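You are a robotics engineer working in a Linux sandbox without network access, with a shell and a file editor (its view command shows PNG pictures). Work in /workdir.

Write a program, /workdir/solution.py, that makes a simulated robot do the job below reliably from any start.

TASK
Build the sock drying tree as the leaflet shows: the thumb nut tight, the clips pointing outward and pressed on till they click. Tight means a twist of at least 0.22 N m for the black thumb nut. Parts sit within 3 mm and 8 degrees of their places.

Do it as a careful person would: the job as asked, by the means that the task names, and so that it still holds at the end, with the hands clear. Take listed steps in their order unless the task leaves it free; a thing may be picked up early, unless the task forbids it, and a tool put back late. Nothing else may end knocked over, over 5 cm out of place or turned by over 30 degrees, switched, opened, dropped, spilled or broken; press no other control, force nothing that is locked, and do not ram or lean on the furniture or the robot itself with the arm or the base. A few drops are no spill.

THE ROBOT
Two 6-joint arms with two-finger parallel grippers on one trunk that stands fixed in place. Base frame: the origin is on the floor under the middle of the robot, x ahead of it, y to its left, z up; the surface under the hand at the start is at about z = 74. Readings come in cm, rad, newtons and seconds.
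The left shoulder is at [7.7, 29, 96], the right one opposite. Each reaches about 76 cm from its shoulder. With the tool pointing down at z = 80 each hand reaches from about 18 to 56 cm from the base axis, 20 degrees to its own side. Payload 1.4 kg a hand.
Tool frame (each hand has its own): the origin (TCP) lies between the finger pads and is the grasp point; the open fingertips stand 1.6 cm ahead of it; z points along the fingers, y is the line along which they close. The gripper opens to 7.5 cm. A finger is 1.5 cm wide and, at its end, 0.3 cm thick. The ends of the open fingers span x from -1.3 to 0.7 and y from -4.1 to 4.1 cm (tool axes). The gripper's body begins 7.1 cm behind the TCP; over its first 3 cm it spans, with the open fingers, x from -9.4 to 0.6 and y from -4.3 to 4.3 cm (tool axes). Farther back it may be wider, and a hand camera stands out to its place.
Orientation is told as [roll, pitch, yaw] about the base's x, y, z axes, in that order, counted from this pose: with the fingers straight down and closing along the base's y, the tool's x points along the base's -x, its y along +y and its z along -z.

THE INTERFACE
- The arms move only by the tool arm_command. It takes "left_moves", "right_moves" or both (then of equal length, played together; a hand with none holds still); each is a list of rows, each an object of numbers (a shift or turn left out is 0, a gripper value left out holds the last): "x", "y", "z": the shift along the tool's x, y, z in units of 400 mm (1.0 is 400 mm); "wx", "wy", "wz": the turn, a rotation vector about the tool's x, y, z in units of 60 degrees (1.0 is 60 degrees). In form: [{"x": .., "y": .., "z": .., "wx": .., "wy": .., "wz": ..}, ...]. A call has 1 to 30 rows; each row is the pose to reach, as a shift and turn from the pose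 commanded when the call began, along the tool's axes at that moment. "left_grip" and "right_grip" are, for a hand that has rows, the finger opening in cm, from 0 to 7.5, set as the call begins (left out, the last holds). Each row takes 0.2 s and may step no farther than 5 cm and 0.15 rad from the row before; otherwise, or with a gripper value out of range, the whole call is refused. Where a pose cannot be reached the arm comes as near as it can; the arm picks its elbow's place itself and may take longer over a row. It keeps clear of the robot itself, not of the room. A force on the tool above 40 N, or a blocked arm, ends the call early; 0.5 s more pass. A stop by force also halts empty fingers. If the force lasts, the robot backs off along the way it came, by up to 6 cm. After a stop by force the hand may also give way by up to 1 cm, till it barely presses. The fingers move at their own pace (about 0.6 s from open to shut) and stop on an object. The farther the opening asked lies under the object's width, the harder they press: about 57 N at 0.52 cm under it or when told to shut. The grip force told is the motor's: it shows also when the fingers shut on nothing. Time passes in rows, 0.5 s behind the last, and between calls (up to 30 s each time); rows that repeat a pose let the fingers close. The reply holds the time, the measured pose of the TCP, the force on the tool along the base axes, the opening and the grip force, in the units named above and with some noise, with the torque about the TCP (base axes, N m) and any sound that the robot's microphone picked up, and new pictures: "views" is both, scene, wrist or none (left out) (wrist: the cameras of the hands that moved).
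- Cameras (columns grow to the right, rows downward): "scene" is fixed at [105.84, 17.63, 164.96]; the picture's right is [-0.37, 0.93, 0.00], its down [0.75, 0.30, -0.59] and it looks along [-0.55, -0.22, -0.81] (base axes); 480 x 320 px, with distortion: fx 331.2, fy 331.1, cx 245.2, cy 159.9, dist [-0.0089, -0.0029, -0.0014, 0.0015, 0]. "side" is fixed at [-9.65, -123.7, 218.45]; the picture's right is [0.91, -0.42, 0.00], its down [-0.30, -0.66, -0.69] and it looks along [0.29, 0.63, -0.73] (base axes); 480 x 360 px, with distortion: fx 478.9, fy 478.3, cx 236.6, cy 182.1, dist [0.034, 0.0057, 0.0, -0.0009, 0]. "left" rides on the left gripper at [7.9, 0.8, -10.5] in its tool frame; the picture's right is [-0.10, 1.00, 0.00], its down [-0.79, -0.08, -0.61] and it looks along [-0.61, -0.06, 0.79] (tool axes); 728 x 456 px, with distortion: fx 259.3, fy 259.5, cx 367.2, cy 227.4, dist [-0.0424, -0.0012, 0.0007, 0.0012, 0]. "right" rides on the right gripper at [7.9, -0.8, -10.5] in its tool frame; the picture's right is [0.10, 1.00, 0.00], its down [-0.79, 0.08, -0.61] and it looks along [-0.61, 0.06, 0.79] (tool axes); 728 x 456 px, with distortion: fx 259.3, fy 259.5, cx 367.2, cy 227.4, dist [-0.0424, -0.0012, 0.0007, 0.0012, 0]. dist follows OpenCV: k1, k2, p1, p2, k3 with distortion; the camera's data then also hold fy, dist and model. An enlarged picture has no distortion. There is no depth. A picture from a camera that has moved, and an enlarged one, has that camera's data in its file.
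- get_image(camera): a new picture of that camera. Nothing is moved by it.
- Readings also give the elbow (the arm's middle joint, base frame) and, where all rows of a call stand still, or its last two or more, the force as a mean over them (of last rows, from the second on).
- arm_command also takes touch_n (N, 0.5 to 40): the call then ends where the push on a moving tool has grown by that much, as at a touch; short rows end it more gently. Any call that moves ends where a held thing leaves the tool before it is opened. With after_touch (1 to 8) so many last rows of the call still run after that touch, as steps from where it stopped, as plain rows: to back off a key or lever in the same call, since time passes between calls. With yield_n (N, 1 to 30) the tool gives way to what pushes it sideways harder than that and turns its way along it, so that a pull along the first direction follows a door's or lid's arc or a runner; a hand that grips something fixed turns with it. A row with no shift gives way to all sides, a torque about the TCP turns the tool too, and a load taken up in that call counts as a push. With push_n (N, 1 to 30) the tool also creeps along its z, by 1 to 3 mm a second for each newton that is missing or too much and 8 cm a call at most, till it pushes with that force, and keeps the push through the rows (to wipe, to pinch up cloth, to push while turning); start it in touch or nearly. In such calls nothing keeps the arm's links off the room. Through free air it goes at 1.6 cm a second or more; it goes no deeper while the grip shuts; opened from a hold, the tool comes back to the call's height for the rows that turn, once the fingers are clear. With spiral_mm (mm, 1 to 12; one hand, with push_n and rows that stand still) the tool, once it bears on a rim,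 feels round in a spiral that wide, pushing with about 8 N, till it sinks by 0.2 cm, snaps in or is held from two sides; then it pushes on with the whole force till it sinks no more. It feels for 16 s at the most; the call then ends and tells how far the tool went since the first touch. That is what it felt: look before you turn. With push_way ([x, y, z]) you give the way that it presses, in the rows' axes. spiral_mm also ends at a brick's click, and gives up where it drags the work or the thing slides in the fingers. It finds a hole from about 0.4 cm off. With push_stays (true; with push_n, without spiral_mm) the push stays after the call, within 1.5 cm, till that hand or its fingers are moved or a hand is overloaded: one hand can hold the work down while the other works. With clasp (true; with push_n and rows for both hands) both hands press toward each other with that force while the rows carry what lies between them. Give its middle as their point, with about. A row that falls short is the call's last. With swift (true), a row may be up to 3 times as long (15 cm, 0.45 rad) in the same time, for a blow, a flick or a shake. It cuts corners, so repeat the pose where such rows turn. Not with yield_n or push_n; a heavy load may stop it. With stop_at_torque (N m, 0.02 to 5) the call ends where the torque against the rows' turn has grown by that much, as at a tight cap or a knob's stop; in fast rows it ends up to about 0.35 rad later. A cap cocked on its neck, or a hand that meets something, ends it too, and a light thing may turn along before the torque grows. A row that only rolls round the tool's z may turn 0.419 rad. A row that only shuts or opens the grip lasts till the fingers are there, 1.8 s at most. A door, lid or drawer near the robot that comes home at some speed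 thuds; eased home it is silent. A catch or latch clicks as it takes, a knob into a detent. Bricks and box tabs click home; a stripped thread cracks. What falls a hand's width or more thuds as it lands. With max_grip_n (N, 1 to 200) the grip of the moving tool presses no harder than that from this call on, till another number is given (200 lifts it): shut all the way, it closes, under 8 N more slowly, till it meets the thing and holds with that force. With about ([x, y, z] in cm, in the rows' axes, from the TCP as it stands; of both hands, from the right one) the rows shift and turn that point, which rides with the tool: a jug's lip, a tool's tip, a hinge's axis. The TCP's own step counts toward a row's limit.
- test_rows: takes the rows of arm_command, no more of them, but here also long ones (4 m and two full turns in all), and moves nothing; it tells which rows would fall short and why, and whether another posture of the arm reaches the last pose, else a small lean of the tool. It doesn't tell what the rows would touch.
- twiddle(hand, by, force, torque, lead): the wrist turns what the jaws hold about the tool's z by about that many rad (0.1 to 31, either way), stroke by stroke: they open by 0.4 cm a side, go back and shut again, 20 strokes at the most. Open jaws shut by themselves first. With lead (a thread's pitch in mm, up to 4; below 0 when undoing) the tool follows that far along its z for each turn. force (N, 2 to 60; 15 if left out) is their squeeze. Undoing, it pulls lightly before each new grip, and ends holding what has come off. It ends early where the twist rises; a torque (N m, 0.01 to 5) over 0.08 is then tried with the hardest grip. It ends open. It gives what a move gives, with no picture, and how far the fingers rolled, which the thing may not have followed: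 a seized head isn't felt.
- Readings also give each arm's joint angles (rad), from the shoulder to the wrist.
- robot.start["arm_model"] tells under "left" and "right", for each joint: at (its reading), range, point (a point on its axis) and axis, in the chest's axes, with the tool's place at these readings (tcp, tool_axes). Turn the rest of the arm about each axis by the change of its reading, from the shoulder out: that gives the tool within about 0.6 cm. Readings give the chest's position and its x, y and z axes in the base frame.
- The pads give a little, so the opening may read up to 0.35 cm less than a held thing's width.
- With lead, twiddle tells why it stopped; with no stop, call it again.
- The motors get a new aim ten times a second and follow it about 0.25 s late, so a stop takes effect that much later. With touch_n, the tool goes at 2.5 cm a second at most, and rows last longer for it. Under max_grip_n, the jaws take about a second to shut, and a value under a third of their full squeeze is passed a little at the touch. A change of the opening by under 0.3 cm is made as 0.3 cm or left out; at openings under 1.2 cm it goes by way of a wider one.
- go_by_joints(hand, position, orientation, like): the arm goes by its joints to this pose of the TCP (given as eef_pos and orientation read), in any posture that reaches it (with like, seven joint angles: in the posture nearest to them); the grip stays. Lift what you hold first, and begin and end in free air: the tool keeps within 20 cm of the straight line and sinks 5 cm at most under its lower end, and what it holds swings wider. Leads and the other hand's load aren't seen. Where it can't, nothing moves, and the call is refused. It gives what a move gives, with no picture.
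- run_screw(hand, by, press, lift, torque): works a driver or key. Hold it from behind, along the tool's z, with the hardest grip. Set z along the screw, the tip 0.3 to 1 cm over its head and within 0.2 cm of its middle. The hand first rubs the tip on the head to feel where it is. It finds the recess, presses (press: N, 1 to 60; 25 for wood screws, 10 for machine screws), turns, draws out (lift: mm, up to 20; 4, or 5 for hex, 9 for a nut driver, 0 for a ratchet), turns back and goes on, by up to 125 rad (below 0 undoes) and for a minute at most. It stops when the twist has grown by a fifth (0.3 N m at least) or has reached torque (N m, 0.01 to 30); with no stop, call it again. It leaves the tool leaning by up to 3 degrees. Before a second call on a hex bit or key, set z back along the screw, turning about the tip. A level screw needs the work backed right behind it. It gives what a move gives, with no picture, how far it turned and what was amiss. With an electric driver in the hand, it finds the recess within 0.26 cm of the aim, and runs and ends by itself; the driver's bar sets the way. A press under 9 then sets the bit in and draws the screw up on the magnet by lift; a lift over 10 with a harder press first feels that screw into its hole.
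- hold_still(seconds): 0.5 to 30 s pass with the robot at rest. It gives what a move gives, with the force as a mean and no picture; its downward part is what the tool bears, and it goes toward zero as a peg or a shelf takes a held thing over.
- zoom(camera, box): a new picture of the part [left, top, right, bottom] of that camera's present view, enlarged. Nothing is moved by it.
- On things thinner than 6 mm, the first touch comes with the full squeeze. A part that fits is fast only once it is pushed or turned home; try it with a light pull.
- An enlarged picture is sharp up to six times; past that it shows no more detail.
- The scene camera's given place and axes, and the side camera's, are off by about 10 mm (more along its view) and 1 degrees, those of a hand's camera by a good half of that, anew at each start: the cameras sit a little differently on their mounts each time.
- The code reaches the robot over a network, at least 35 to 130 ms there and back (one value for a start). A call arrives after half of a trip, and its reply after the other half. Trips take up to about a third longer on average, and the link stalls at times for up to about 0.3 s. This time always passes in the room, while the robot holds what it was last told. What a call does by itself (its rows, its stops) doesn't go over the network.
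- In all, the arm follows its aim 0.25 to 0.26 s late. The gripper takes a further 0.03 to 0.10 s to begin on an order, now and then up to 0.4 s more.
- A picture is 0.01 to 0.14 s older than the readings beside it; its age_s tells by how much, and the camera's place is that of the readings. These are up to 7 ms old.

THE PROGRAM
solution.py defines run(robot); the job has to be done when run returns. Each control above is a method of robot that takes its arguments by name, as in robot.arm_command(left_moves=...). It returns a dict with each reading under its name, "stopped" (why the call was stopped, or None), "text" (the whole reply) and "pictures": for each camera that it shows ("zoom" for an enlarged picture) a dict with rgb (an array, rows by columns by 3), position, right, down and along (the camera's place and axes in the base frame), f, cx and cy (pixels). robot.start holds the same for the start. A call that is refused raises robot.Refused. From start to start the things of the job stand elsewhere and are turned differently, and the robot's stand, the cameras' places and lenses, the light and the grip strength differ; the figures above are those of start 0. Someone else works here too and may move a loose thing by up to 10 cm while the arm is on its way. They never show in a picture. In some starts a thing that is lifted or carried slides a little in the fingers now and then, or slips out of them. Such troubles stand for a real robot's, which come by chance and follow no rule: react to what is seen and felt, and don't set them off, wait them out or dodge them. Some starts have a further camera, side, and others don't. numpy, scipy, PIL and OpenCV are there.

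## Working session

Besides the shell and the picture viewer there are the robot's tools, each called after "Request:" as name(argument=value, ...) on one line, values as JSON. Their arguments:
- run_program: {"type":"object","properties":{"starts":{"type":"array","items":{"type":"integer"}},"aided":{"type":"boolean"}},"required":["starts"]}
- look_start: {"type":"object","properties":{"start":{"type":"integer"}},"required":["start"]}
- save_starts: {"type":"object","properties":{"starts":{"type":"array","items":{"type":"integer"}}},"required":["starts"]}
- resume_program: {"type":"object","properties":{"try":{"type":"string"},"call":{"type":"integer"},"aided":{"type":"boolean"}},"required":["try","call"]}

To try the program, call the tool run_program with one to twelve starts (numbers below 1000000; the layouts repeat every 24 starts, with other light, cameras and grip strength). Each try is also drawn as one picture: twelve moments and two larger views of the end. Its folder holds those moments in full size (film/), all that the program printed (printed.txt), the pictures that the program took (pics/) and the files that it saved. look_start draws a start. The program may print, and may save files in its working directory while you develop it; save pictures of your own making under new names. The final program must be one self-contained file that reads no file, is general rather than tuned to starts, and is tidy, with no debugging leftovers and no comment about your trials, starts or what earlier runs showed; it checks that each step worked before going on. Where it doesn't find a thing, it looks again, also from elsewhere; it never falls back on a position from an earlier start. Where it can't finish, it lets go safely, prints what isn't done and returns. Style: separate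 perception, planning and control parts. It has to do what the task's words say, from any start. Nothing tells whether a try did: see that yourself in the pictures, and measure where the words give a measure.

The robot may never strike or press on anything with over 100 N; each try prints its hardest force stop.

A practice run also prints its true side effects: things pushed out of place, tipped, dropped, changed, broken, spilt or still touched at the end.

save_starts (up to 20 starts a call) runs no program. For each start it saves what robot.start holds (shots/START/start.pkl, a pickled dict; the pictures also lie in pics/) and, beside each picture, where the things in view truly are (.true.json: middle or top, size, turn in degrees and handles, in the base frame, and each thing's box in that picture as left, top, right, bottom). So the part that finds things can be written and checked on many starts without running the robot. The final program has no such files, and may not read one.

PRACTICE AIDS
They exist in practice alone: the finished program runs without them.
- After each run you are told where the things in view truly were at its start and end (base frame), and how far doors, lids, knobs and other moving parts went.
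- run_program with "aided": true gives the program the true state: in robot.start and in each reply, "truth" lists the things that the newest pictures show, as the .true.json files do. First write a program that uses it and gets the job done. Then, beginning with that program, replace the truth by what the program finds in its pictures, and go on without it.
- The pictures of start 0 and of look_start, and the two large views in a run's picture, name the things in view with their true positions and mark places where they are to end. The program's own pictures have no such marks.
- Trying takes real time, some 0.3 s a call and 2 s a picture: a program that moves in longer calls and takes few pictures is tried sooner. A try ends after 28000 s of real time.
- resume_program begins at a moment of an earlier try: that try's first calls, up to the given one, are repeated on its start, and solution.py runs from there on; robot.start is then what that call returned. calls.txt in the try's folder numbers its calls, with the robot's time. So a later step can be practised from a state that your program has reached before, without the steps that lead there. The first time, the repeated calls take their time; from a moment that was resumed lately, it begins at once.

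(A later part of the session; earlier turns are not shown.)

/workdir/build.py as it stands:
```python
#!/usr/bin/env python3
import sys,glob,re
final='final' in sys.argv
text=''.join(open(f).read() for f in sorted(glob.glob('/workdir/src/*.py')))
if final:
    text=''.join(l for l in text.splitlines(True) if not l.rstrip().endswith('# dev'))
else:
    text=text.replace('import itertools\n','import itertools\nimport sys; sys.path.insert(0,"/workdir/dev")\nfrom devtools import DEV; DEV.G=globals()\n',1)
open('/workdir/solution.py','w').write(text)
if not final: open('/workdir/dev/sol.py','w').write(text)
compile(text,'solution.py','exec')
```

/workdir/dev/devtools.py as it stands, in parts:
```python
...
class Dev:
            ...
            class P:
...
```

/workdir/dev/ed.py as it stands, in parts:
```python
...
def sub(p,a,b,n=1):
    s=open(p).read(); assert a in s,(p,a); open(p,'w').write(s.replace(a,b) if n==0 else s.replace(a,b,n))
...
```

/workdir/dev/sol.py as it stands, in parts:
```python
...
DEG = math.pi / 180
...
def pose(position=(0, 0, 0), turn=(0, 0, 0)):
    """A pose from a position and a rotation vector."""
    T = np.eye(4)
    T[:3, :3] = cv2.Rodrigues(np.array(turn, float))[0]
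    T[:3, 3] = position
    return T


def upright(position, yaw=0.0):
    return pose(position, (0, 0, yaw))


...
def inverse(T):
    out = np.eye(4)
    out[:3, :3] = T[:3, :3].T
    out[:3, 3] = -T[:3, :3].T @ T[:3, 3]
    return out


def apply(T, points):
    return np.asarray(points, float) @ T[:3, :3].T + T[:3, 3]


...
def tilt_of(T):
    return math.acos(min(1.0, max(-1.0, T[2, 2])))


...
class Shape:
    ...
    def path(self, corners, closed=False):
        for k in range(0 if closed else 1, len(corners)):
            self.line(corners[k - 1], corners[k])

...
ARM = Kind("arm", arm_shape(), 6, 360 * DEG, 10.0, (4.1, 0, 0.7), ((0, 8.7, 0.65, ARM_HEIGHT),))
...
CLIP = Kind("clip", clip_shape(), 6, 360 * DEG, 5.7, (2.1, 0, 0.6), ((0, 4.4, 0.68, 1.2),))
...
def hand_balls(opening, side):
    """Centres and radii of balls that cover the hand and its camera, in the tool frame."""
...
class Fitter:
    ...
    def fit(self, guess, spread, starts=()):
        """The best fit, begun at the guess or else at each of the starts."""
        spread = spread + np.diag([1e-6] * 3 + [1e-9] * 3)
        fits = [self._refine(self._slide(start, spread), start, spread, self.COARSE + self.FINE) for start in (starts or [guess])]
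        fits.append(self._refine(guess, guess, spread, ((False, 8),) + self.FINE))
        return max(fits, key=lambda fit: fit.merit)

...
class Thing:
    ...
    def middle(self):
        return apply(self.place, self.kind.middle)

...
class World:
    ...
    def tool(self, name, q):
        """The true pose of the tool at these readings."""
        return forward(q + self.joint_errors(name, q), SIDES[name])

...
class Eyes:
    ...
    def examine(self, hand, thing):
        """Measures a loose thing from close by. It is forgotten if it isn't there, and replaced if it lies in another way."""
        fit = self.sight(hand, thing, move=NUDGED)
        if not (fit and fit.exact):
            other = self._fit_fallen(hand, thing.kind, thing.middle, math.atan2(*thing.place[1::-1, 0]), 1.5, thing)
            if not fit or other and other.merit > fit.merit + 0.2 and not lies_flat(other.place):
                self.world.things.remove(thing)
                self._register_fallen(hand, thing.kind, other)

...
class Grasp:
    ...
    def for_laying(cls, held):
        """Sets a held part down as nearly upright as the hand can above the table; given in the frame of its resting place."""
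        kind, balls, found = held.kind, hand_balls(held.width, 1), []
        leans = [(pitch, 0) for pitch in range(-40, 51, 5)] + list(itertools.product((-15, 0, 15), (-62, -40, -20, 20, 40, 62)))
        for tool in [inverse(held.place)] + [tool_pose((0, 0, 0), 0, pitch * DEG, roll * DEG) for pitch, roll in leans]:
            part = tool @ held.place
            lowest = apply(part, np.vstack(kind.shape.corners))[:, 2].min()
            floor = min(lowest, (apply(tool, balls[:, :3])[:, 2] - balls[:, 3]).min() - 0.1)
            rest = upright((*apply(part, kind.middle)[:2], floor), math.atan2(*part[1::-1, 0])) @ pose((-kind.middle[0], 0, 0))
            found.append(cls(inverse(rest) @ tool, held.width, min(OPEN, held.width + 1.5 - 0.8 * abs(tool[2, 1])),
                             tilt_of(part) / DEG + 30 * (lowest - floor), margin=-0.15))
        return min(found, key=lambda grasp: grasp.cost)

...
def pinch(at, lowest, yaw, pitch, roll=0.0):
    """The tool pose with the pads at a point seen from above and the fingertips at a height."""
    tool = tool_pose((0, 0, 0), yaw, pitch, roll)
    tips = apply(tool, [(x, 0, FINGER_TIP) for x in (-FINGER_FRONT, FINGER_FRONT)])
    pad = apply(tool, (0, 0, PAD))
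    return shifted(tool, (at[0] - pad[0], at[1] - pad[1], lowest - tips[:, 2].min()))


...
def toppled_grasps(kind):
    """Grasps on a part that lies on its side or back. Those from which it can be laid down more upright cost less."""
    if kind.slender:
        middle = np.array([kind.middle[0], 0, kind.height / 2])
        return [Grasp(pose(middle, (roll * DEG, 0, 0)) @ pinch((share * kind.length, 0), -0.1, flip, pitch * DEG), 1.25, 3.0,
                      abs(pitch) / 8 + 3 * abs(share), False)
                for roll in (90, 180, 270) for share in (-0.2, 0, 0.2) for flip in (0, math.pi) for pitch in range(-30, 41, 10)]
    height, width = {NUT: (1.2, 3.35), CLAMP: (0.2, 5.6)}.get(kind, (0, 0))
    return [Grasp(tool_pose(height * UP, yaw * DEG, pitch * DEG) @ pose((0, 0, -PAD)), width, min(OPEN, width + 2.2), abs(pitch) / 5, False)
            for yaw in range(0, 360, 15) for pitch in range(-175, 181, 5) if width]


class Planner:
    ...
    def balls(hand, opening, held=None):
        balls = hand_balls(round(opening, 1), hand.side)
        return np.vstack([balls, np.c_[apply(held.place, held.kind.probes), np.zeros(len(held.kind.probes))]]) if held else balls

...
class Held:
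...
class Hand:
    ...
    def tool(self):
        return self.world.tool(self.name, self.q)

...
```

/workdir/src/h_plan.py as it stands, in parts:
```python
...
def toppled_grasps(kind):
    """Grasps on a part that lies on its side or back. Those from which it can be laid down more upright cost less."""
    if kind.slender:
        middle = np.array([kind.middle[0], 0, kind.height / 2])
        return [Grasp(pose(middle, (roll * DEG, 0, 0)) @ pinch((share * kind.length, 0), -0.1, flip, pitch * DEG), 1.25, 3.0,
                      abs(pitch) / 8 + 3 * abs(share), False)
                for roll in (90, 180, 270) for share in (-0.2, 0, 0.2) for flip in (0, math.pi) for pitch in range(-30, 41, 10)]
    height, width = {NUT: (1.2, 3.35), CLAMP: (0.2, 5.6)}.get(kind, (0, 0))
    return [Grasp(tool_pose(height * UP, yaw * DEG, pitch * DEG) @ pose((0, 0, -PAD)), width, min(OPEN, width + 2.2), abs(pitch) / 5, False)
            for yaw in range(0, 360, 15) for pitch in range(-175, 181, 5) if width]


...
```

View /workdir/v.png

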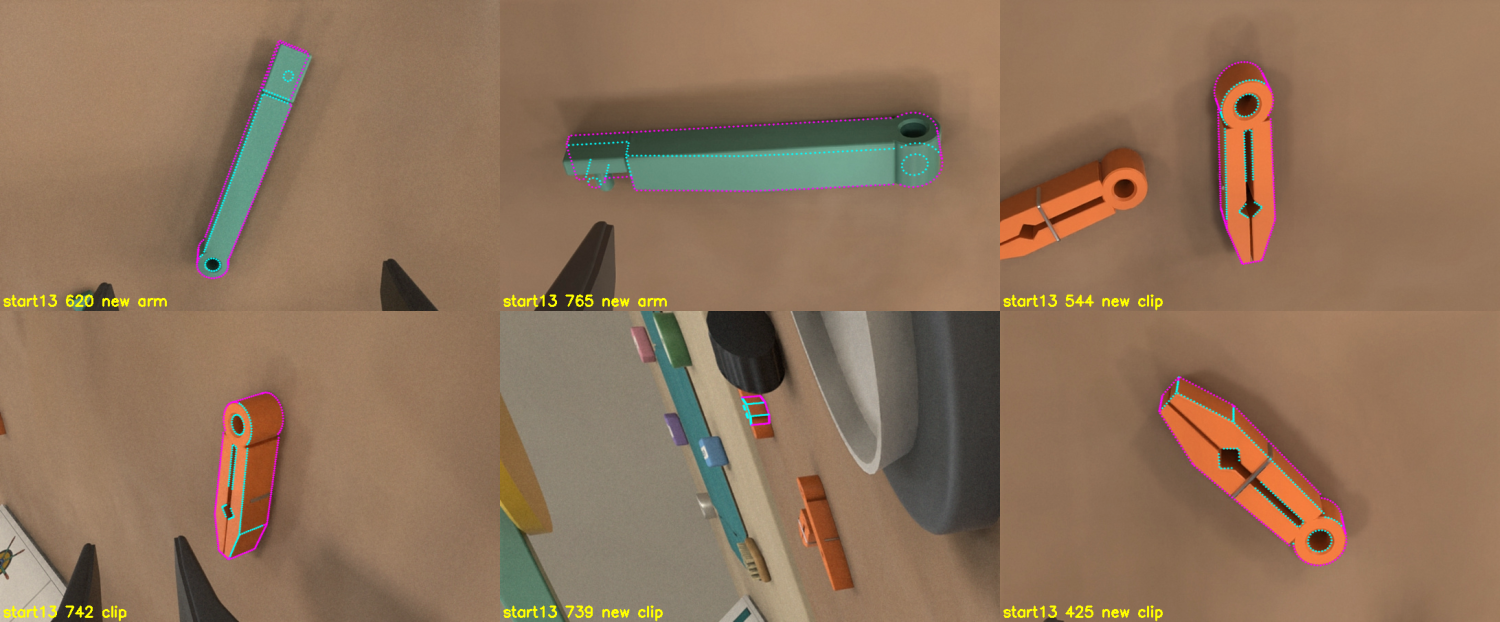

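```bash
cd /workdir && cat dev/off.py && cat src/a_geom.py | sed -n 1,118p && cat > /tmp/t1.py <<'E'
import sys; sys.path.insert(0,'/workdir/dev')
from sol import *
for kind in (ARM,CLIP):
  for g in toppled_grasps(kind):
    if g.cost==0:
        h=Held(kind,g.width,inverse(g.tool),inverse(g.tool))
        L=Grasp.for_laying(h)
        part=L.tool@h.place
        b=hand_balls(1.25,1); z=apply(L.tool,b[:,:3])[:,2]-b[:,3]
        print(kind.name,L.tool[:3,3].round(2),round(L.cost,1),round(tilt_of(part)/DEG),apply(part,np.vstack(kind.shape.corners))[:,2].min().round(2),b[z.argmin()],z.min().round(2))
E
python3 /tmp/t1.py
```

```text
import sys,pickle; sys.path.insert(0,'/workdir/dev')
from sol import *
def load(run,ck,layout):
    class R:
        start=pickle.load(open(f'/workdir/shots/{layout}/start.pkl','rb')); Refused=KeyError
    job=Job(R); DEV.cfg={}; DEV.restore(job,pickle.load(open(f'/workdir/runs/{run}/dbg/ck{ck:04d}.pkl','rb'))); return job
"""Builds the sock drying tree: drip collar, hub, six arms, clamp collar, thumb nut, six clips.

Lengths are in cm, angles in rad, poses are 4 x 4 matrices in the base frame.
"""
import itertools
import math
from dataclasses import dataclass, replace
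from functools import cached_property, lru_cache, partial

import cv2
import numpy as np
from scipy.ndimage import gaussian_filter1d, uniform_filter1d
from scipy.sparse.csgraph import dijkstra
from scipy.spatial import ConvexHull
from scipy.spatial.transform import Rotation

# ======================================================================================
# Geometry
# ======================================================================================

DEG = math.pi / 180
UP = np.array([0.0, 0.0, 1.0])
TABLE = 74.0
FINGERS_DOWN = np.diag([-1.0, 1.0, -1.0, 1.0])


def pose(position=(0, 0, 0), turn=(0, 0, 0)):
    """A pose from a position and a rotation vector."""
    T = np.eye(4)
    T[:3, :3] = cv2.Rodrigues(np.array(turn, float))[0]
    T[:3, 3] = position
    return T


def upright(position, yaw=0.0):
    return pose(position, (0, 0, yaw))


def tool_pose(position, yaw=0.0, pitch=0.0, roll=0.0):
    """The fingers point down, and with a positive pitch also along the heading `yaw`."""
    return upright(position, yaw) @ pose(turn=(roll, 0, 0)) @ pose(turn=(0, -pitch, 0)) @ FINGERS_DOWN


def inverse(T):
    out = np.eye(4)
    out[:3, :3] = T[:3, :3].T
    out[:3, 3] = -T[:3, :3].T @ T[:3, 3]
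    return out


def apply(T, points):
    return np.asarray(points, float) @ T[:3, :3].T + T[:3, 3]


def shifted(T, shift):
    out = T.copy()
    out[..., :3, 3] += shift
    return out


def turn_of(T):
    return Rotation.from_matrix(T[:3, :3]).as_rotvec()


def between(A, B):
    """Shift and turn, along the parent's axes, that lead from pose A to pose B."""
    return np.r_[B[:3, 3] - A[:3, 3], turn_of(B[:3, :3] @ A[:3, :3].T)]


def nudged(T, step):
    """The pose after a shift and a turn about its own origin, along the parent's axes."""
    out = pose(T[:3, 3] + step[:3], step[3:])
    out[:3, :3] = out[:3, :3] @ T[:3, :3]
    return out


def turned_about(T, point, turn):
    """The pose after a turn, along the parent's axes, about a point given in its own frame."""
    out = nudged(T, np.r_[0, 0, 0, turn])
    return shifted(out, apply(T, point) - apply(out, point))


def lever(arm):
    """Maps the shift and turn of a rigid body at one point to those at a point so far away."""
    return np.block([[np.eye(3), np.cross(np.eye(3), arm).T], [np.zeros((3, 3)), np.eye(3)]])


def spread_of(T, shifts, turns):
    """Covariance of a pose whose standard deviations are given along the axes of T."""
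    axes = np.kron(np.eye(2), T[:3, :3])
    return axes @ np.diag(np.r_[shifts, turns] ** 2) @ axes.T


def yaw_of(T):
    return math.atan2(T[1, 0] - T[0, 1], T[0, 0] + T[1, 1])


def tilt_of(T):
    return math.acos(min(1.0, max(-1.0, T[2, 2])))


def wrap(angle, period=2 * math.pi):
    return (angle + period / 2) % period - period / 2


def heading(angle):
    return np.array([math.cos(angle), math.sin(angle), 0.0])


def norm(v):
    return float(np.linalg.norm(v))


def apart(a, b):
    """Level distance of two points."""
    return math.hypot(a[0] - b[0], a[1] - b[1])


arm [ 4.18 -1.35  2.2 ] 28.0 28 0.0 [-8.1 -3.2 -8.4  1.8] 0.4
arm [ 4.02 -1.35  2.14] 28.0 28 0.0 [-8.1  3.2 -8.4  1.8] 0.34
arm [4.02 1.35 2.1 ] 117.0 117 0.0 [0.62 0.93 1.62 0.  ] 0.47
arm [ 4.02 -1.35  2.1 ] 117.0 117 0.0 [-8.1  3.2 -8.4  1.8] 0.3
arm [4.18 1.35 2.2 ] 28.0 28 -0.0 [-8.1  3.2 -8.4  1.8] 0.4
arm [4.02 1.35 2.14] 28.0 28 -0.0 [-8.1 -3.2 -8.4  1.8] 0.34
clip [ 2.02 -1.35  1.79] 28.0 28 -0.0 [ 0.62 -0.93  1.62  0.  ] 0.16
clip [ 2.18 -1.35  1.73] 28.1 28 0.0 [0.62 0.93 1.62 0.  ] 0.1
clip [2.02 1.35 1.77] 117.0 117 0.0 [0.62 0.93 1.62 0.  ] 0.14
clip [ 2.18 -1.35  1.74] 117.0 117 0.0 [0.62 0.93 1.62 0.  ] 0.12
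clip [2.02 1.35 1.79] 28.0 28 0.0 [0.62 0.93 1.62 0.  ] 0.16
clip [2.18 1.35 1.73] 28.1 28 0.0 [ 0.62 -0.93  1.62  0.  ] 0.1
```

```bash
cd /workdir && cat src/b_shape.py && cat > /tmp/t1.py <<'E'
import sys; sys.path.insert(0,'/workdir/dev')
from sol import *
np.set_printoptions(suppress=True,precision=2)
kind=ARM
g=[g for g in toppled_grasps(kind) if g.cost==0][0]
h=Held(kind,g.width,inverse(g.tool),inverse(g.tool))
L=Grasp.for_laying(h); part=L.tool@h.place
print(g.tool,L.tool,part,sep='\n')
C=np.vstack(kind.shape.corners); P=apply(part,C); print(C[P[:,2].argmin()],P[P[:,2].argmin()],apply(part,kind.middle))
E
python3 /tmp/t1.py
```

```text
class Shape:
    """The edges that a camera sees of a thing, and the solids that hide what is behind them."""

    def __init__(self, colour, spacing, coloured_up_to=math.inf, roughness=0.04):
        self.colour, self.spacing, self.coloured_up_to, self.roughness = colour, spacing, coloured_up_to, roughness
        self.points, self.tangents = np.zeros((0, 3)), np.zeros((0, 3))
        self.flanks = np.zeros((0, 4))      # x, y, z, radius: where round faces show an outline
        self.rims = []                      # share of the points, half height of the straight face, rounding
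        self.cylinders = []                 # x, y, radius, bottom, top
        self.hulls = []                     # face equations of convex solids
        self.corners = []                   # corner points of every solid

    def _add(self, points, tangents):
        self.points = np.vstack([self.points, points])
        self.tangents = np.vstack([self.tangents, tangents])

    def _shares(self, length, least=1):
        count = max(least, round(length / self.spacing))
        return (np.arange(count) + 0.5) / count

    def line(self, a, b):
        span = np.subtract(b, a)
        shares = self._shares(norm(span))
        self._add(np.array(a) + shares[:, None] * span, np.tile(span / norm(span), (len(shares), 1)))

    def path(self, corners, closed=False):
        for k in range(0 if closed else 1, len(corners)):
            self.line(corners[k - 1], corners[k])

    def ring(self, radius, z, at=(0, 0), gap=0.0):
        """A level circle, left open by `gap` to both sides of the x axis."""
        angle = gap + 2 * (math.pi - gap) * self._shares(2 * (math.pi - gap) * radius, 10)
        c, s, zero = np.cos(angle), np.sin(angle), np.zeros_like(angle)
        self._add(np.c_[at[0] + radius * c, at[1] + radius * s, z + zero], np.c_[-s, c, zero])

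    def cylinder(self, radius, z0, z1, at=(0, 0)):
        self.cylinders.append((*at, radius, z0, z1))
        self.corners.append(np.array([radius * heading(k * 10 * DEG) + (*at, z) for k in range(36) for z in (z0, z1)]))

    def rod(self, radius, z0, z1, at=(0, 0)):
        """A cylinder whose flanks count as edges."""
        self.flanks = np.vstack([self.flanks, [(*at, z0 + s * (z1 - z0), radius) for s in self._shares(z1 - z0)]])
        self.cylinder(radius, z0, z1, at)

    def rounded_disc(self, radius, z0, z1, rounding):
        """A disc that shows no edge but its outline."""
        first = len(self.points)
        self.ring(radius, (z0 + z1) / 2)
        self.rims.append((slice(first, len(self.points)), (z1 - z0) / 2 - rounding, rounding))
        self.rod(radius, z0 + rounding, z1 - rounding)
        self.cylinder(radius - 0.35 * rounding, z0 + 0.28 * rounding, z1 - 0.28 * rounding)

    def hull(self, corners):
        self.hulls.append(np.unique(ConvexHull(corners).equations.round(6), axis=0))
        self.corners.append(np.array(corners, float))

    def prism(self, outline, z0, z1):
        self.hull([(x, y, z) for x, y, *_ in outline for z in (z0, z1)])

    @cached_property
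    def bounds(self):
        """Middle and radius of a ball round the shape."""
        corners = np.vstack(self.corners)
        middle = (corners.min(0) + corners.max(0)) / 2
        return middle, np.linalg.norm(corners - middle, axis=1).max()

    def edges(self, eye):
        """Points and tangents of all edges and outlines for a camera at `eye`."""
        points = self.points.copy()
        for share, half, rounding in self.rims:
            outward, sight = np.cross(self.tangents[share], UP), eye - points[share]
            slope = np.arctan2(-(sight * outward).sum(1), sight[:, 2])[:, None]
            points[share] += rounding * (np.cos(slope) - 1) * outward + (half * np.sign(slope) + rounding * np.sin(slope)) * UP
        x, y, z, radius = self.flanks.T
        towards = np.arctan2(eye[1] - y, eye[0] - x)
        spread = np.arccos(np.minimum(radius / (np.hypot(eye[0] - x, eye[1] - y) + 1e-9), 1))
        outlines = [np.c_[x + radius * np.cos(a), y + radius * np.sin(a), z] for a in (towards + spread, towards - spread)]
        return np.vstack([points, *outlines]), np.vstack([self.tangents, np.tile(UP, (2 * len(x), 1))])

    def hides(self, eye, targets, grow):
        """Which of the targets lie in or behind the solids, these grown by a margin."""
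        rays = targets - eye
        rays = np.where(np.abs(rays) < 1e-9, 1e-9, rays)
        hidden = np.zeros(len(rays), bool)
        for x, y, radius, z0, z1 in self.cylinders:
            offset = eye[:2] - (x, y)
            a, b = (rays[:, :2] ** 2).sum(1), rays[:, :2] @ offset
            square = b * b - a * (offset @ offset - (radius + grow) ** 2)
            root = np.sqrt(np.maximum(square, 0))
            t0, t1 = (z0 - grow - eye[2]) / rays[:, 2], (z1 + grow - eye[2]) / rays[:, 2]
            enter = np.maximum((-b - root) / a, np.minimum(t0, t1))
            leave = np.minimum((-b + root) / a, np.maximum(t0, t1))
            hidden |= (square > 0) & (enter < leave) & (leave > 0) & (enter < 1)
        for faces in self.hulls:
            rate = rays @ faces[:, :3].T
            t = -(faces[:, :3] @ eye + faces[:, 3] - grow) / np.where(rate == 0, 1e-12, rate)
            enter, leave = np.where(rate < 0, t, -np.inf).max(1), np.where(rate >= 0, t, np.inf).min(1)
            hidden |= (enter < leave) & (leave > 0) & (enter < 1)
        return hidden


def hexagon(across_flats, z):
    return [across_flats / math.sqrt(3) * heading((30 + 60 * k) * DEG) + z * UP for k in range(6)]


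def block(place, z0, z1, radius=0.0, half_length=0.0, half_width=0.0):
    """An obstacle: a rectangle with rounded corners, drawn out along the z axis of its place."""
    return np.r_[inverse(place @ pose((0, 0, (z0 + z1) / 2)))[:3].ravel(), half_length, half_width, radius, (z1 - z0) / 2]


def distances(points, blocks):
    """Signed distance of each point from each block."""
    blocks = np.asarray(blocks, np.float32)
    points = np.concatenate([points, np.ones_like(points[..., :1])], -1).astype(np.float32)
    x, y, z = (np.abs(points @ blocks[:, k:k + 4].T) for k in (0, 4, 8))
    x, y, z = x - blocks[:, 12], y - blocks[:, 13], z - blocks[:, 15]
    flat = np.sqrt(np.maximum(x, 0) ** 2 + np.maximum(y, 0) ** 2) + np.minimum(np.maximum(x, y), 0) - blocks[:, 14]
    return np.sqrt(np.maximum(flat, 0) ** 2 + np.maximum(z, 0) ** 2) + np.minimum(np.maximum(flat, z), 0)


[[-1.    0.    0.    4.1 ]
 [ 0.    0.    1.   -1.52]
 [ 0.    1.   -0.    0.7 ]
 [ 0.    0.    0.    1.  ]]
[[-0.99  0.11 -0.06  4.18]
 [-0.    0.46  0.89 -1.35]
 [ 0.12  0.88 -0.45  2.2 ]
 [ 0.    0.    0.    1.  ]]
[[ 0.99 -0.06  0.11 -0.05]
 [ 0.    0.89  0.46 -0.32]
 [-0.12 -0.45  0.88  1.39]
 [ 0.    0.    0.    1.  ]]
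[9.29 0.58 0.  ] [9.14 0.2  0.  ] [ 4.1  -0.    1.51]
```

```bash
cd /workdir && cat dev/ed.py && python3 - <<'E'
import sys; sys.path.insert(0,'dev')
from ed import *
import inspect
print(inspect.signature(sub))
E
cat src/f_world.py | sed -n 1,110p
```

```text
import os; os.chdir('/workdir')
def sub(p,a,b,n=1):
    s=open(p).read(); assert a in s,(p,a); open(p,'w').write(s.replace(a,b) if n==0 else s.replace(a,b,n))
def cut(p,a,b,new):
    s=open(p).read(); i=s.index(a); j=s.index(b,i+1) if b else len(s); open(p,'w').write(s[:i]+new+s[j:])
(p, a, b, n=1)
def lies_flat(place):
    return tilt_of(place) < 5 * DEG and place[2, 3] < TABLE + 0.9


@dataclass(eq=False)
class Thing:
    kind: Kind
    place: np.ndarray
    slot: slice                 # its share of the estimator's state
    mounted: bool = False
    seat: "Seat" = None
    sightings: int = 0

    @property
    def middle(self):
        return apply(self.place, self.kind.middle)

    @property
    def askew(self):
        """Whether it is neither in the tree nor flat on the table."""
        return not self.mounted and self.kind is not STAND and not lies_flat(self.place)

    @property
    def sits(self):
        """Whether it is on its seat; the nut may still be at the top of its thread."""
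        miss = self.seat.miss(self.place)
        turn = norm(miss[3:] if self.kind.slender else miss[3:5])
        return norm(miss[:2]) < 0.3 and -0.3 < miss[2] < 0.3 + THREAD * (self.kind is NUT) and turn < 8 * DEG


@dataclass(eq=False)
class Seat:
    """A place in the tree, with the heights above it at which the part's bore has to find something."""
    anchor: Thing
    offset: np.ndarray
    gates: list

    @property
    def place(self):
        return self.anchor.place @ self.offset

    def miss(self, place):
        """The shift and turn of a place from the seat, along the seat's axes."""
        return between(np.eye(4), inverse(self.place) @ place)


class World:
    """A Kalman filter for the places of the things and for the errors of each arm's readings.

    An arm's true joint angles are the readings plus an offset, a sag under its own weight, and a
    wobble that fades as it moves on. Its camera sits a little off the given mount.
    """

    OFFSET, SAG, WOBBLE, MOUNT, PER_ARM, MOST_THINGS = 0, 6, 12, 18, 24, 24
    SAG_MEAN = np.array([0, 0.04, 0.06, 0.4, 0.4, 0]) * DEG
    WOBBLE_SIZE = np.array([0.08, 0.08, 0.08, 0.13, 0.13, 0.15]) * DEG
    PLAY = {HUB: ((0.03, 0.03, 0.01), np.array([0.7, 0.7, 2.5]) * DEG)}
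    OTHER_PLAY = ((0.03, 0.03, 0.02), np.array([0.3, 0.3, 2.5]) * DEG)

    def __init__(self, mounts):
        self.mounts, self.things = dict(mounts), []
        self.errors = {name: np.r_[np.zeros(6), self.SAG_MEAN, np.zeros(6)] for name in SIDES}
        arm = np.r_[np.array([1, 1.5, 1.5, 2.5, 2, 2]) * DEG, self.SAG_MEAN * 0.8, self.WOBBLE_SIZE, [0.4] * 3, [0.6 * DEG] * 3]
        self.covariance = np.diag(np.r_[arm, arm, np.zeros(6 * self.MOST_THINGS)] ** 2)
        self.table = None

    def _share(self, name, part):
        first = self.PER_ARM * list(SIDES).index(name) + part
        return slice(first, first + 6)

    def joint_errors(self, name, q):
        offset, sag, wobble = self.errors[name].reshape(3, 6)
        return offset + sag * weight_torques(q, SIDES[name]) + wobble

    def tool(self, name, q):
        """The true pose of the tool at these readings."""
        return forward(q + self.joint_errors(name, q), SIDES[name])

    def arm_moved(self, name, change):
        if change > 3e-3:
            kept, wobble = 0.9 * math.exp(-change / 0.25), self._share(name, self.WOBBLE)
            self.errors[name][self.WOBBLE:] *= kept
            self.covariance[wobble] *= kept
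            self.covariance[:, wobble] *= kept
            self.covariance[wobble, wobble] += np.diag((1 - kept ** 2) * self.WOBBLE_SIZE ** 2)

    def loose(self, kind=None):
        return [thing for thing in self.things if not thing.mounted and kind in (None, thing.kind)]

    def mounted(self, kind):
        return [thing for thing in self.things if thing.mounted and thing.kind is kind]

    @property
    def missing(self):
        """The kinds of which not every part is known."""
        return [kind for kind in KINDS if sum(thing.kind is kind for thing in self.things) < kind.count]

    def free_seats(self, kind):
        anchor_kind, offsets, gates = MOUNTS[kind]
        seats = [Seat(anchor, offset, gates) for anchor in self.mounted(anchor_kind) for offset in offsets]
        return [seat for seat in seats if all(apart(seat.place[:3, 3], thing.place[:3, 3]) > 1 for thing in self.mounted(kind))]

    def riders(self, anchor):
        """All that is mounted on a thing, and on that in turn."""
        direct = [thing for thing in self.things if thing.seat and thing.seat.anchor is anchor]
        return direct + [rider for thing in direct for rider in self.riders(thing)]

    def add(self, kind, place, shifts, turns, seat=None):
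        taken = {thing.slot.start for thing in self.things}
        first = next(k for k in range(2 * self.PER_ARM, len(self.covariance), 6) if k not in taken)
```

```bash
cd /workdir && python3 - <<'E'
import sys; sys.path.insert(0,'dev')
from ed import *
sub('src/h_plan.py','(-62, -40, -20, 20, 40, 62)','(-58, -40, -20, 20, 40, 58)')
sub('src/h_plan.py','''            lowest = apply(part, np.vstack(kind.shape.corners))[:, 2].min()
            floor = min(lowest, (apply(tool, balls[:, :3])[:, 2] - balls[:, 3]).min() - 0.1)
            rest = upright((*apply(part, kind.middle)[:2], floor), math.atan2(*part[1::-1, 0])) @ pose((-kind.middle[0], 0, 0))
''','''            middle, lowest = apply(part, kind.middle), apply(part, np.vstack(kind.shape.corners))[:, 2].min()
            floor = min(lowest, (apply(tool, balls[:, :3])[:, 2] - balls[:, 3]).min() - 0.1)
            rest = upright((*middle[:2], floor), math.atan2(*part[1::-1, 0])) @ pose((-kind.middle[0], 0, 0))
''')
sub('src/h_plan.py','tilt_of(part) / DEG + 30 * (lowest - floor)','tilt_of(part) / DEG + 30 * (middle[2] - floor - kind.middle[2])')
sub('src/h_plan.py','pinch((share * kind.length, 0), -0.1, flip','pinch((share * kind.length, 0), 0, flip')
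sub('src/g_eyes.py','''        if not (fit and fit.exact):
            other''','''        if not (fit and fit.merit > 2.8):
            other''')
E
cat > dev/cfg.py <<'E'
RESUME='/workdir/dev/resume.pkl'
STOP=None
TROUBLES=20
E
./build.py && cp runs/029_start13/dbg/ck1700.pkl dev/resume.pkl && cat > /tmp/t1.py <<'E'
import sys; sys.path.insert(0,'/workdir/dev')
from sol import *
for kind in (ARM,CLIP):
  for g in toppled_grasps(kind):
    if g.cost in(0,2.5):
        h=Held(kind,g.width,inverse(g.tool),inverse(g.tool))
        L=Grasp.for_laying(h)
        part=L.tool@h.place
        b=hand_balls(1.25,1); z=apply(L.tool,b[:,:3])[:,2]-b[:,3]
        print(kind.name,g.cost,L.tool[:3,3].round(2),round(L.cost,1),round(tilt_of(part)/DEG),round(part[2,0],2),apply(part,np.vstack(kind.shape.corners))[:,2].min().round(2),b[z.argmin()],z.min().round(2))
E
python3 /tmp/t1.py; sed -n 1,200p dev/devtools.py
```

```text
arm 2.5 [ 4.43 -1.47  2.09] 45.7 32 0.05 -0.0 [-0.55 -0.93  1.62  0.  ] 0.4
arm 0.0 [ 4.1  -1.37  1.83] 40.1 32 0.0 -0.0 [-0.55 -0.93  1.62  0.  ] 0.19
arm 2.5 [ 3.77 -1.47  2.07] 45.2 32 -0.05 0.0 [ 0.62 -0.93  1.62  0.  ] 0.37
arm 2.5 [ 3.77 -1.47  2.07] 45.2 32 -0.05 0.0 [-0.55  0.93  1.62  0.  ] 0.38
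arm 0.0 [ 4.1  -1.37  1.83] 40.1 32 0.0 -0.0 [-0.55  0.93  1.62  0.  ] 0.19
arm 2.5 [ 4.43 -1.47  2.09] 45.7 32 0.05 0.0 [0.62 0.93 1.62 0.  ] 0.39
arm 2.5 [4.43 1.47 2.05] 134.3 122 0.05 -0.0 [-0.55  0.93  1.62  0.  ] 0.36
arm 0.0 [ 4.1  -1.37  1.78] 128.8 122 0.0 0.0 [-0.55 -0.93  1.62  0.  ] 0.14
arm 2.5 [3.77 1.47 1.8 ] 126.8 122 -0.05 0.03 [0.62 0.93 1.62 0.  ] 0.1
arm 2.5 [3.77 1.47 1.79] 126.5 122 -0.05 0.02 [-0.55 -0.93  1.62  0.  ] 0.1
arm 0.0 [ 4.1  -1.37  1.78] 128.8 122 0.0 0.0 [-0.55  0.93  1.62  0.  ] 0.14
arm 2.5 [4.43 1.47 2.05] 134.3 122 0.05 0.0 [ 0.62 -0.93  1.62  0.  ] 0.35
arm 2.5 [4.43 1.47 2.09] 45.7 32 0.05 0.0 [-0.55  0.93  1.62  0.  ] 0.4
arm 0.0 [4.1  1.37 1.83] 40.1 32 0.0 0.0 [-0.55  0.93  1.62  0.  ] 0.19
arm 2.5 [3.77 1.47 2.07] 45.2 32 -0.05 -0.0 [0.62 0.93 1.62 0.  ] 0.37
arm 2.5 [3.77 1.47 2.07] 45.2 32 -0.05 0.0 [-0.55 -0.93  1.62  0.  ] 0.38
arm 0.0 [4.1  1.37 1.83] 40.1 32 -0.0 0.0 [-0.55 -0.93  1.62  0.  ] 0.19
arm 2.5 [4.43 1.47 2.09] 45.7 32 0.05 0.0 [ 0.62 -0.93  1.62  0.  ] 0.39
clip 2.5 [ 2.43 -1.47  1.89] 42.7 32 0.05 -0.0 [-0.55 -0.93  1.62  0.  ] 0.2
clip 0.0 [ 2.1  -1.37  1.74] 40.5 32 0.0 0.0 [-0.55 -0.93  1.62  0.  ] 0.1
clip 2.5 [ 1.77 -1.47  1.88] 42.5 32 -0.05 0.0 [ 0.62 -0.93  1.62  0.  ] 0.18
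clip 2.5 [ 1.77 -1.47  1.88] 42.5 32 -0.05 0.0 [-0.55  0.93  1.62  0.  ] 0.19
clip 0.0 [ 2.1  -1.37  1.74] 40.5 32 0.0 0.0 [-0.55  0.93  1.62  0.  ] 0.1
clip 2.5 [ 2.43 -1.47  1.89] 42.7 32 0.05 0.0 [0.62 0.93 1.62 0.  ] 0.19
clip 2.5 [2.43 1.47 1.86] 131.8 122 0.05 0.0 [-0.55  0.93  1.62  0.  ] 0.17
clip 0.0 [ 2.1  -1.37  1.74] 130.5 122 0.0 0.0 [-0.55 -0.93  1.62  0.  ] 0.1
clip 2.5 [1.77 1.47 1.89] 132.5 122 -0.05 0.0 [0.62 0.93 1.62 0.  ] 0.19
clip 2.5 [ 1.77 -1.47  1.89] 132.5 122 -0.05 0.0 [-0.55  0.93  1.62  0.  ] 0.2
clip 0.0 [ 2.1  -1.37  1.74] 130.5 122 0.0 0.0 [-0.55  0.93  1.62  0.  ] 0.1
clip 2.5 [ 2.43 -1.47  1.86] 131.8 122 0.05 0.0 [0.62 0.93 1.62 0.  ] 0.16
clip 2.5 [2.43 1.47 1.89] 42.7 32 0.05 -0.0 [-0.55  0.93  1.62  0.  ] 0.2
clip 0.0 [2.1  1.37 1.74] 40.5 32 0.0 0.0 [-0.55  0.93  1.62  0.  ] 0.1
clip 2.5 [1.77 1.47 1.88] 42.5 32 -0.05 0.0 [0.62 0.93 1.62 0.  ] 0.18
clip 2.5 [1.77 1.47 1.88] 42.5 32 -0.05 0.0 [-0.55 -0.93  1.62  0.  ] 0.19
clip 0.0 [2.1  1.37 1.74] 40.5 32 -0.0 0.0 [-0.55 -0.93  1.62  0.  ] 0.1
clip 2.5 [2.43 1.47 1.89] 42.7 32 0.05 0.0 [ 0.62 -0.93  1.62  0.  ] 0.19
import numpy as np, cv2, pickle, time, os, sys
np.set_printoptions(precision=2,suppress=True,linewidth=200)
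class DevStop(Exception): pass
class Dev:
    Stop=DevStop
    def __init__(s): s.n=0; s.k=0; s.f=None; s.G=None; s.truth=None; s.t0=time.time(); s.clock=0; s.moves=[]
    def begin(s,robot):
        os.makedirs('dbg',exist_ok=True); s.f=open('dbg/log.txt','w',buffering=1); s.robot=robot; s.state=None
        cfg=dict(); exec(open('/workdir/dev/cfg.py').read(),cfg); s.cfg=cfg
        if robot.start.get('clock',1)>0.5 or 'left_eef_pos' not in robot.start:
            s.state=pickle.load(open(cfg['RESUME'],'rb')); s.n=s.state['n']; s.k=s.state['k']
            class P:
                start=s.state['start']
                def __getattr__(_,a): return getattr(robot,a)
            s.robot=P()
        return s.robot
    def checkpoint(s,job):
        w=job.world; T=w.things
        st=dict(n=s.n,k=s.k,start=s.robot.start,errors=w.errors,mounts=w.mounts,cov=w.covariance,table=w.table and w.table.__dict__,
            things=[dict(t.__dict__,kind=t.kind.name,seat=t.seat and (T.index(t.seat.anchor),t.seat.offset,t.seat.gates)) for t in T],
            hands=[dict({k:v for k,v in h.__dict__.items() if k not in('robot','world','held')},held=h.held and dict(h.held.__dict__,kind=h.held.kind.name)) for h in job.hands],gains=job.eyes.gains,site=job.planner.site,
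            setbacks=job.planner.setbacks,job={k:v for k,v in job.__dict__.items() if isinstance(v,(bool,int,float,np.ndarray))},active=job.active and job.active.name)
        pickle.dump(st,open(f'dbg/ck{s.n:04d}.pkl','wb')); s.log('checkpoint',s.n,'sim %.0f real %.0f'%(s.clock,time.time()-s.t0))
        stop=s.cfg.get('STOP')
        if stop and sum(t.mounted for t in T)>=stop: s.world(job); job.MOST_TROUBLES=-1; raise DevStop
    def restore(s,job,st=None):
        st=st or s.state; G=s.G
        if getattr(s,'cfg',{}).get('EXTRA'): exec(open(s.cfg['EXTRA']).read(),dict(G,job=job))
        if not st: return
        w=job.world; K={k.name:k for k in G['KINDS']}
        w.errors,w.mounts,w.covariance=st['errors'],st['mounts'],st['cov']
        if st['table']: w.table=G['TableMap'].__new__(G['TableMap']); w.table.__dict__.update(st['table']); w.table.__dict__.setdefault('edges',np.array([[1,0,-26.],[0,1,68],[0,-1,48]]))
        for d in st['things']:
            t=G['Thing'](None,None,None); t.__dict__.update(d); t.kind=K[d['kind']]; w.things.append(t)
        for t in w.things:
            if t.seat: t.seat=G['Seat'](w.things[t.seat[0]],*t.seat[1:])
        for h,d in zip(job.hands,st['hands']):
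            h.__dict__.update(d)
            if h.held: h.held=G['Held'](**dict(h.held,kind=K[h.held['kind']]))
            if h.name==st['active']: job.active=h
        job.eyes.gains=st['gains']; job.planner.site=st['site']; job.planner.setbacks=st.get('setbacks',[]); job.__dict__.update(st['job'])
        if hasattr(job,'after_restore'): job.after_restore()
    def trouble(s,job,t):
        import traceback
        s.log('TROUBLE',t,[f.name for f in traceback.extract_tb(t.__traceback__)]); s.troubles=getattr(s,'troubles',0)+1
        if s.troubles>s.cfg.get('TROUBLES',99): s.world(job); raise DevStop
    def guard(s):
        import contextlib; return contextlib.suppress(DevStop)
    def call(s): s.n+=1
    def note(s,*a):
        if s.f: print(f'{s.n:4d}',*[round(float(x),3) if isinstance(x,(float,np.floating)) else x for x in a],file=s.f)
    def log(s,*a): s.note('##',*a)
    def reply(s,hand,r):
        s.clock=r.get('clock',0)
        extra=[l for l in r['text'].split('\n') if not l.startswith(('left_','right_','chest','clock')) and 'joints allow' not in l and l.strip()]
        if extra or r['stopped']: s.log('reply',r['stopped'],extra)
    def follow(s,h,goal,shake):
        s.note('move' if shake is None else 'ease',h.name[0],h.tool[:3,3],'miss',np.round((h.q-goal)*1000,1),'F',h.force,'T',h.torque,'w',h.width)
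    def raw(s,view): return cv2.imencode('.jpg',np.ascontiguousarray(view.raw),[1,96,cv2.IMWRITE_JPEG_SAMPLING_FACTOR,cv2.IMWRITE_JPEG_SAMPLING_FACTOR_444])[1]
    def fit(s,name,view,shape,guess,spread,blockers,starts,fit):
        if not view or not fit: s.note('fit',name,'no view'); return
        G=s.G; d=G['between'](guess,fit.place); s.k+=1
        s.note('fit',s.k,name,'OK' if fit.good else 'BAD','seen %.1f out %.2f det %.2f col %.2f'%(fit.seen,fit.outline,fit.detail,fit.colour),'at',fit.place[:3,3],'yaw %.1f tilt %.1f'%(G['yaw_of'](fit.place)*57.3,G['tilt_of'](fit.place)*57.3),'d',d[:3]*10,d[3:]*57.3)
        if not s.f: return
        pickle.dump(dict(n=s.n,name=name,lens=(view.place,view.focal,view.centre,view.bend),gain=view.gain,raw=s.raw(view),shape=s.key(shape),guess=guess,spread=spread,blockers=[(s.key(a),b) for a,b in blockers],starts=starts,place=fit.place),open(f'dbg/f{s.k:03d}.pkl','wb'))
    def key(s,shape):
        for k in s.G['KINDS']:
            if k.shape is shape: return k.name
        return float(2*np.abs(shape.corners[0][:,1]).min())
    def draw(s,view,shape,place,blockers,text):
        im=np.ascontiguousarray((np.clip(view.rgb,0,1)*255).astype(np.uint8)[:,:,::-1]); e=s.G['visible_edges'](view,shape,place,blockers)
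        for u,o in zip(e.pixels,e.outline): cv2.circle(im,tuple(np.round(u*8).astype(int).tolist()),7,(255,0,255) if o else (255,255,0),-1,cv2.LINE_AA,3)
        cv2.putText(im,text,(4,445),0,.7,(0,255,255),2); return im
    def glance(s,view,covered,found):
        found=[(p.kind,p.pixel,p.yaw) for p in found]
        s.k+=1; s.note('glance',s.k,[k.name for k,_,_ in found])
        if not s.f: return
        im=np.ascontiguousarray((np.clip(view.rgb,0,1)*255).astype(np.uint8)[:,:,::-1]); cv2.drawContours(im,cv2.findContours(covered,0,1)[0],-1,(0,255,255),1)
        for k,u,y in found: cv2.putText(im,k.name[:4],tuple(u.astype(int).tolist()),0,.45,(255,0,255),1)
        cv2.putText(im,str(s.k),(4,445),0,.7,(0,255,255),2); cv2.imwrite(f'dbg/f{s.k:03d}.jpg',im)
        pickle.dump(dict(n=s.n,name='glance',lens=(view.place,view.focal,view.centre,view.bend),gain=view.gain,raw=s.raw(view),covered=np.packbits(covered)),open(f'dbg/f{s.k:03d}.pkl','wb'))
    def hexagon(s,view,stand,yaws,scores,blockers):
        s.k+=1; s.note('hex',s.k,'best %.0f'%(yaws[scores.argmax()]*57.3),np.round(scores[::3],1))
        if view and s.f:
            im=np.ascontiguousarray((np.clip(view.rgb,0,1)*255).astype(np.uint8)[:,:,::-1]); cv2.imwrite(f'dbg/f{s.k:03d}.jpg',im)
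            pickle.dump(dict(n=s.n,name='hex',lens=(view.place,view.focal,view.centre,view.bend),gain=view.gain,raw=s.raw(view),place=stand.place,blockers=[(s.key(a),b) for a,b in blockers]),open(f'dbg/f{s.k:03d}.pkl','wb'))
    def world(s,job):
        G=s.G; w=job.world
        for t in sorted(w.things,key=lambda t:t.kind.name):
            c={'arm':4.3,'clip':2.2}.get(t.kind.name,0); s.log('thing',t.kind.name,G['apply'](t.place,(c,0,0)),'yaw %.1f tilt %.1f'%(G['yaw_of'](t.place)*57.3,G['tilt_of'](t.place)*57.3),t.sightings,'mounted'*t.mounted)
        for h in job.hands: s.log('cal',h.name,w.errors[h.name][:12]*57.3,'mount',G['between'](h.given_mount,w.mounts[h.name])*[1,1,1,57,57,57],'bias',h.bias*1000)
        if w.table:
            L=w.table.leaflet; s.log('leaflet',None if L is None else (L[:3,3],round(G['yaw_of'](L)*57.3)))
            inl=w.table.from_edge(np.stack(np.meshgrid(*map(np.arange,w.table.SIZE),indexing='ij'),-1)*.5+w.table.ORIGIN); s.log('edges',w.table.edges.ravel()); im=cv2.cvtColor(np.clip((inl*20+80)*(inl>0),0,255).astype(np.uint8),8); P=lambda p:tuple(((p[:2]-w.table.ORIGIN)/w.table.CELL)[::-1].astype(int).tolist())
            for t in w.things:
                for p in G['apply'](t.place,t.kind.probes): cv2.circle(im,P(p),1,(0,0,255),-1)
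            if L is not None: cv2.line(im,P(G['apply'](L,(0,21,0))),P(G['apply'](L,(0,-21,0))),(0,255,0),1)
            cv2.imwrite('dbg/map.png',im)
        s.log('time real %.0f cpu %.0f sim %.0f'%(time.time()-s.t0,time.process_time(),s.clock)); pickle.dump(s.moves,open('dbg/moves.pkl','wb'))
DEV=Dev()
```

```bash
cd /workdir && python3 - <<'E'
import sys; sys.path.insert(0,'dev')
from ed import *
sub('src/h_plan.py','''leans = [(pitch, 0) for pitch in range(-40, 51, 5)] + list(itertools.product((-15, 0, 15), (-58, -40, -20, 20, 40, 58)))''','''leans = itertools.product(range(-40, 51, 5), (0, -20, 20, -40, 40, -58, 58))''')
sub('src/h_plan.py','abs(pitch) / 8 + 3 * abs(share)','abs(pitch) / 5 + 3 * abs(share)')
E
./build.py; python3 /tmp/t1.py | head -9
```

```text
arm 0.0 [ 4.1  -1.37  1.83] 40.1 32 0.0 -0.0 [-0.55 -0.93  1.62  0.  ] 0.19
arm 0.0 [ 4.1  -1.37  1.83] 40.1 32 0.0 -0.0 [-0.55  0.93  1.62  0.  ] 0.19
arm 0.0 [4.14 1.38 1.77] 128.2 122 -0.05 0.07 [-0.55  0.93  1.62  0.  ] 0.1
arm 0.0 [ 4.14 -1.38  1.77] 128.3 122 -0.05 0.07 [0.62 0.93 1.62 0.  ] 0.1
arm 0.0 [4.1  1.37 1.83] 40.1 32 0.0 0.0 [-0.55  0.93  1.62  0.  ] 0.19
arm 0.0 [4.1  1.37 1.83] 40.1 32 -0.0 0.0 [-0.55 -0.93  1.62  0.  ] 0.19
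clip 0.0 [ 2.1  -1.37  1.74] 40.5 32 0.0 0.0 [-0.55 -0.93  1.62  0.  ] 0.1
clip 0.0 [ 2.1  -1.37  1.74] 40.5 32 0.0 0.0 [-0.55  0.93  1.62  0.  ] 0.1
clip 0.0 [ 2.1  -1.37  1.74] 130.5 122 0.0 0.0 [-0.55 -0.93  1.62  0.  ] 0.1
```

Request:
resume_program(try="029_start13", call=1700)

```text
start 13: the program ran to its end; ended at 5631 s after 1375 calls; force stops 1, the hardest at 43 N; side effects: tree arm2 is still touched; tree peg3 is still touched; picture: runs/030_start13/film.png
truly, at the start (base frame, cm): drying tree stand middle [50.0, -2.0, 83.1], turned -90.0 degrees; drip collar middle [65.9, -45.7, 75.5], turned 76.0 degrees; yellow hub middle [42.5, 49.4, 76.1], turned 105.0 degrees; green arm middle [39.1, 28.1, 74.7], turned 111.0 degrees; green arm middle [39.4, 4.6, 74.7], turned 89.0 degrees; green arm middle [38.8, 19.3, 74.7], turned 19.0 degrees; green arm middle [56.6, 33.0, 74.7], turned 164.0 degrees; green arm middle [56.8, 14.2, 74.7], turned 164.0 degrees; green arm middle [72.7, 30.9, 74.7], turned 172.0 degrees; blue clamp collar middle [46.5, 11.3, 75.2], turned 106.0 degrees; orange sock clip middle [48.5, -42.3, 74.6], turned -73.0 degrees; orange sock clip middle [50.3, -27.6, 74.6], turned 171.0 degrees; orange sock clip middle [62.2, -14.7, 74.6], turned 28.0 degrees; orange sock clip middle [33.4, -3.8, 74.6], turned -142.0 degrees; orange sock clip middle [40.7, -18.7, 74.6], turned 9.0 degrees; orange sock clip middle [53.5, -19.3, 74.6], turned 73.0 degrees
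truly, at the end (base frame, cm): drying tree stand middle [36.4, -3.7, 83.1], turned -108.0 degrees; drip collar middle [36.5, -3.7, 77.3], turned 129.0 degrees; yellow hub middle [36.4, -3.7, 88.1], turned 70.0 degrees; green arm middle [32.5, 1.0, 87.3], turned 130.0 degrees; green arm middle [42.5, -2.6, 87.3], turned 10.0 degrees; green arm middle [34.4, -9.5, 87.3], turned -109.0 degrees; green arm middle [38.4, 2.1, 87.3], turned 72.0 degrees; green arm middle [30.4, -4.7, 87.3], turned -170.0 degrees; green arm middle [40.4, -8.4, 87.3], turned -50.0 degrees; blue clamp collar middle [36.4, -3.6, 89.2], turned 105.0 degrees; orange sock clip middle [28.4, 5.9, 87.7], turned 130.0 degrees; orange sock clip middle [24.1, -5.8, 87.7], turned -170.0 degrees; orange sock clip middle [48.8, -1.4, 87.7], turned 10.0 degrees; orange sock clip middle [32.2, -15.5, 87.6], turned -110.0 degrees; orange sock clip middle [49.9, -39.0, 74.6], turned -26.0 degrees; orange sock clip middle [44.5, -13.3, 87.7], turned -50.0 degrees
Trying again: the arm is not as it was seen.
Trying again: the arm is not as it was seen.
Trying again: no thumb nut is to be seen.
Trying again: the thumb nut is not as it was seen.
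Trying again: the thumb nut is not as it was seen.
Trying again: the thumb nut is not as it was seen.
Trying again: the thumb nut is not as it was seen.
Trying again: the thumb nut is not as it was seen.
Trying again: the clip did not click.
Trying again: the clip did not click.
Trying again: the clip slipped out of the right hand.
Trying again: the clip did not click.
Trying again: the clip did not click.
Trying again: the clip did not click.
Trying again: the clip did not click.
Trying again: the clip did not click.
Trying again: the clip did not click.
Trying again: the clip did not click.
Trying again: the clip did not click.
Trying again: the clip did not click.
Trying again: the clip did not click.
```

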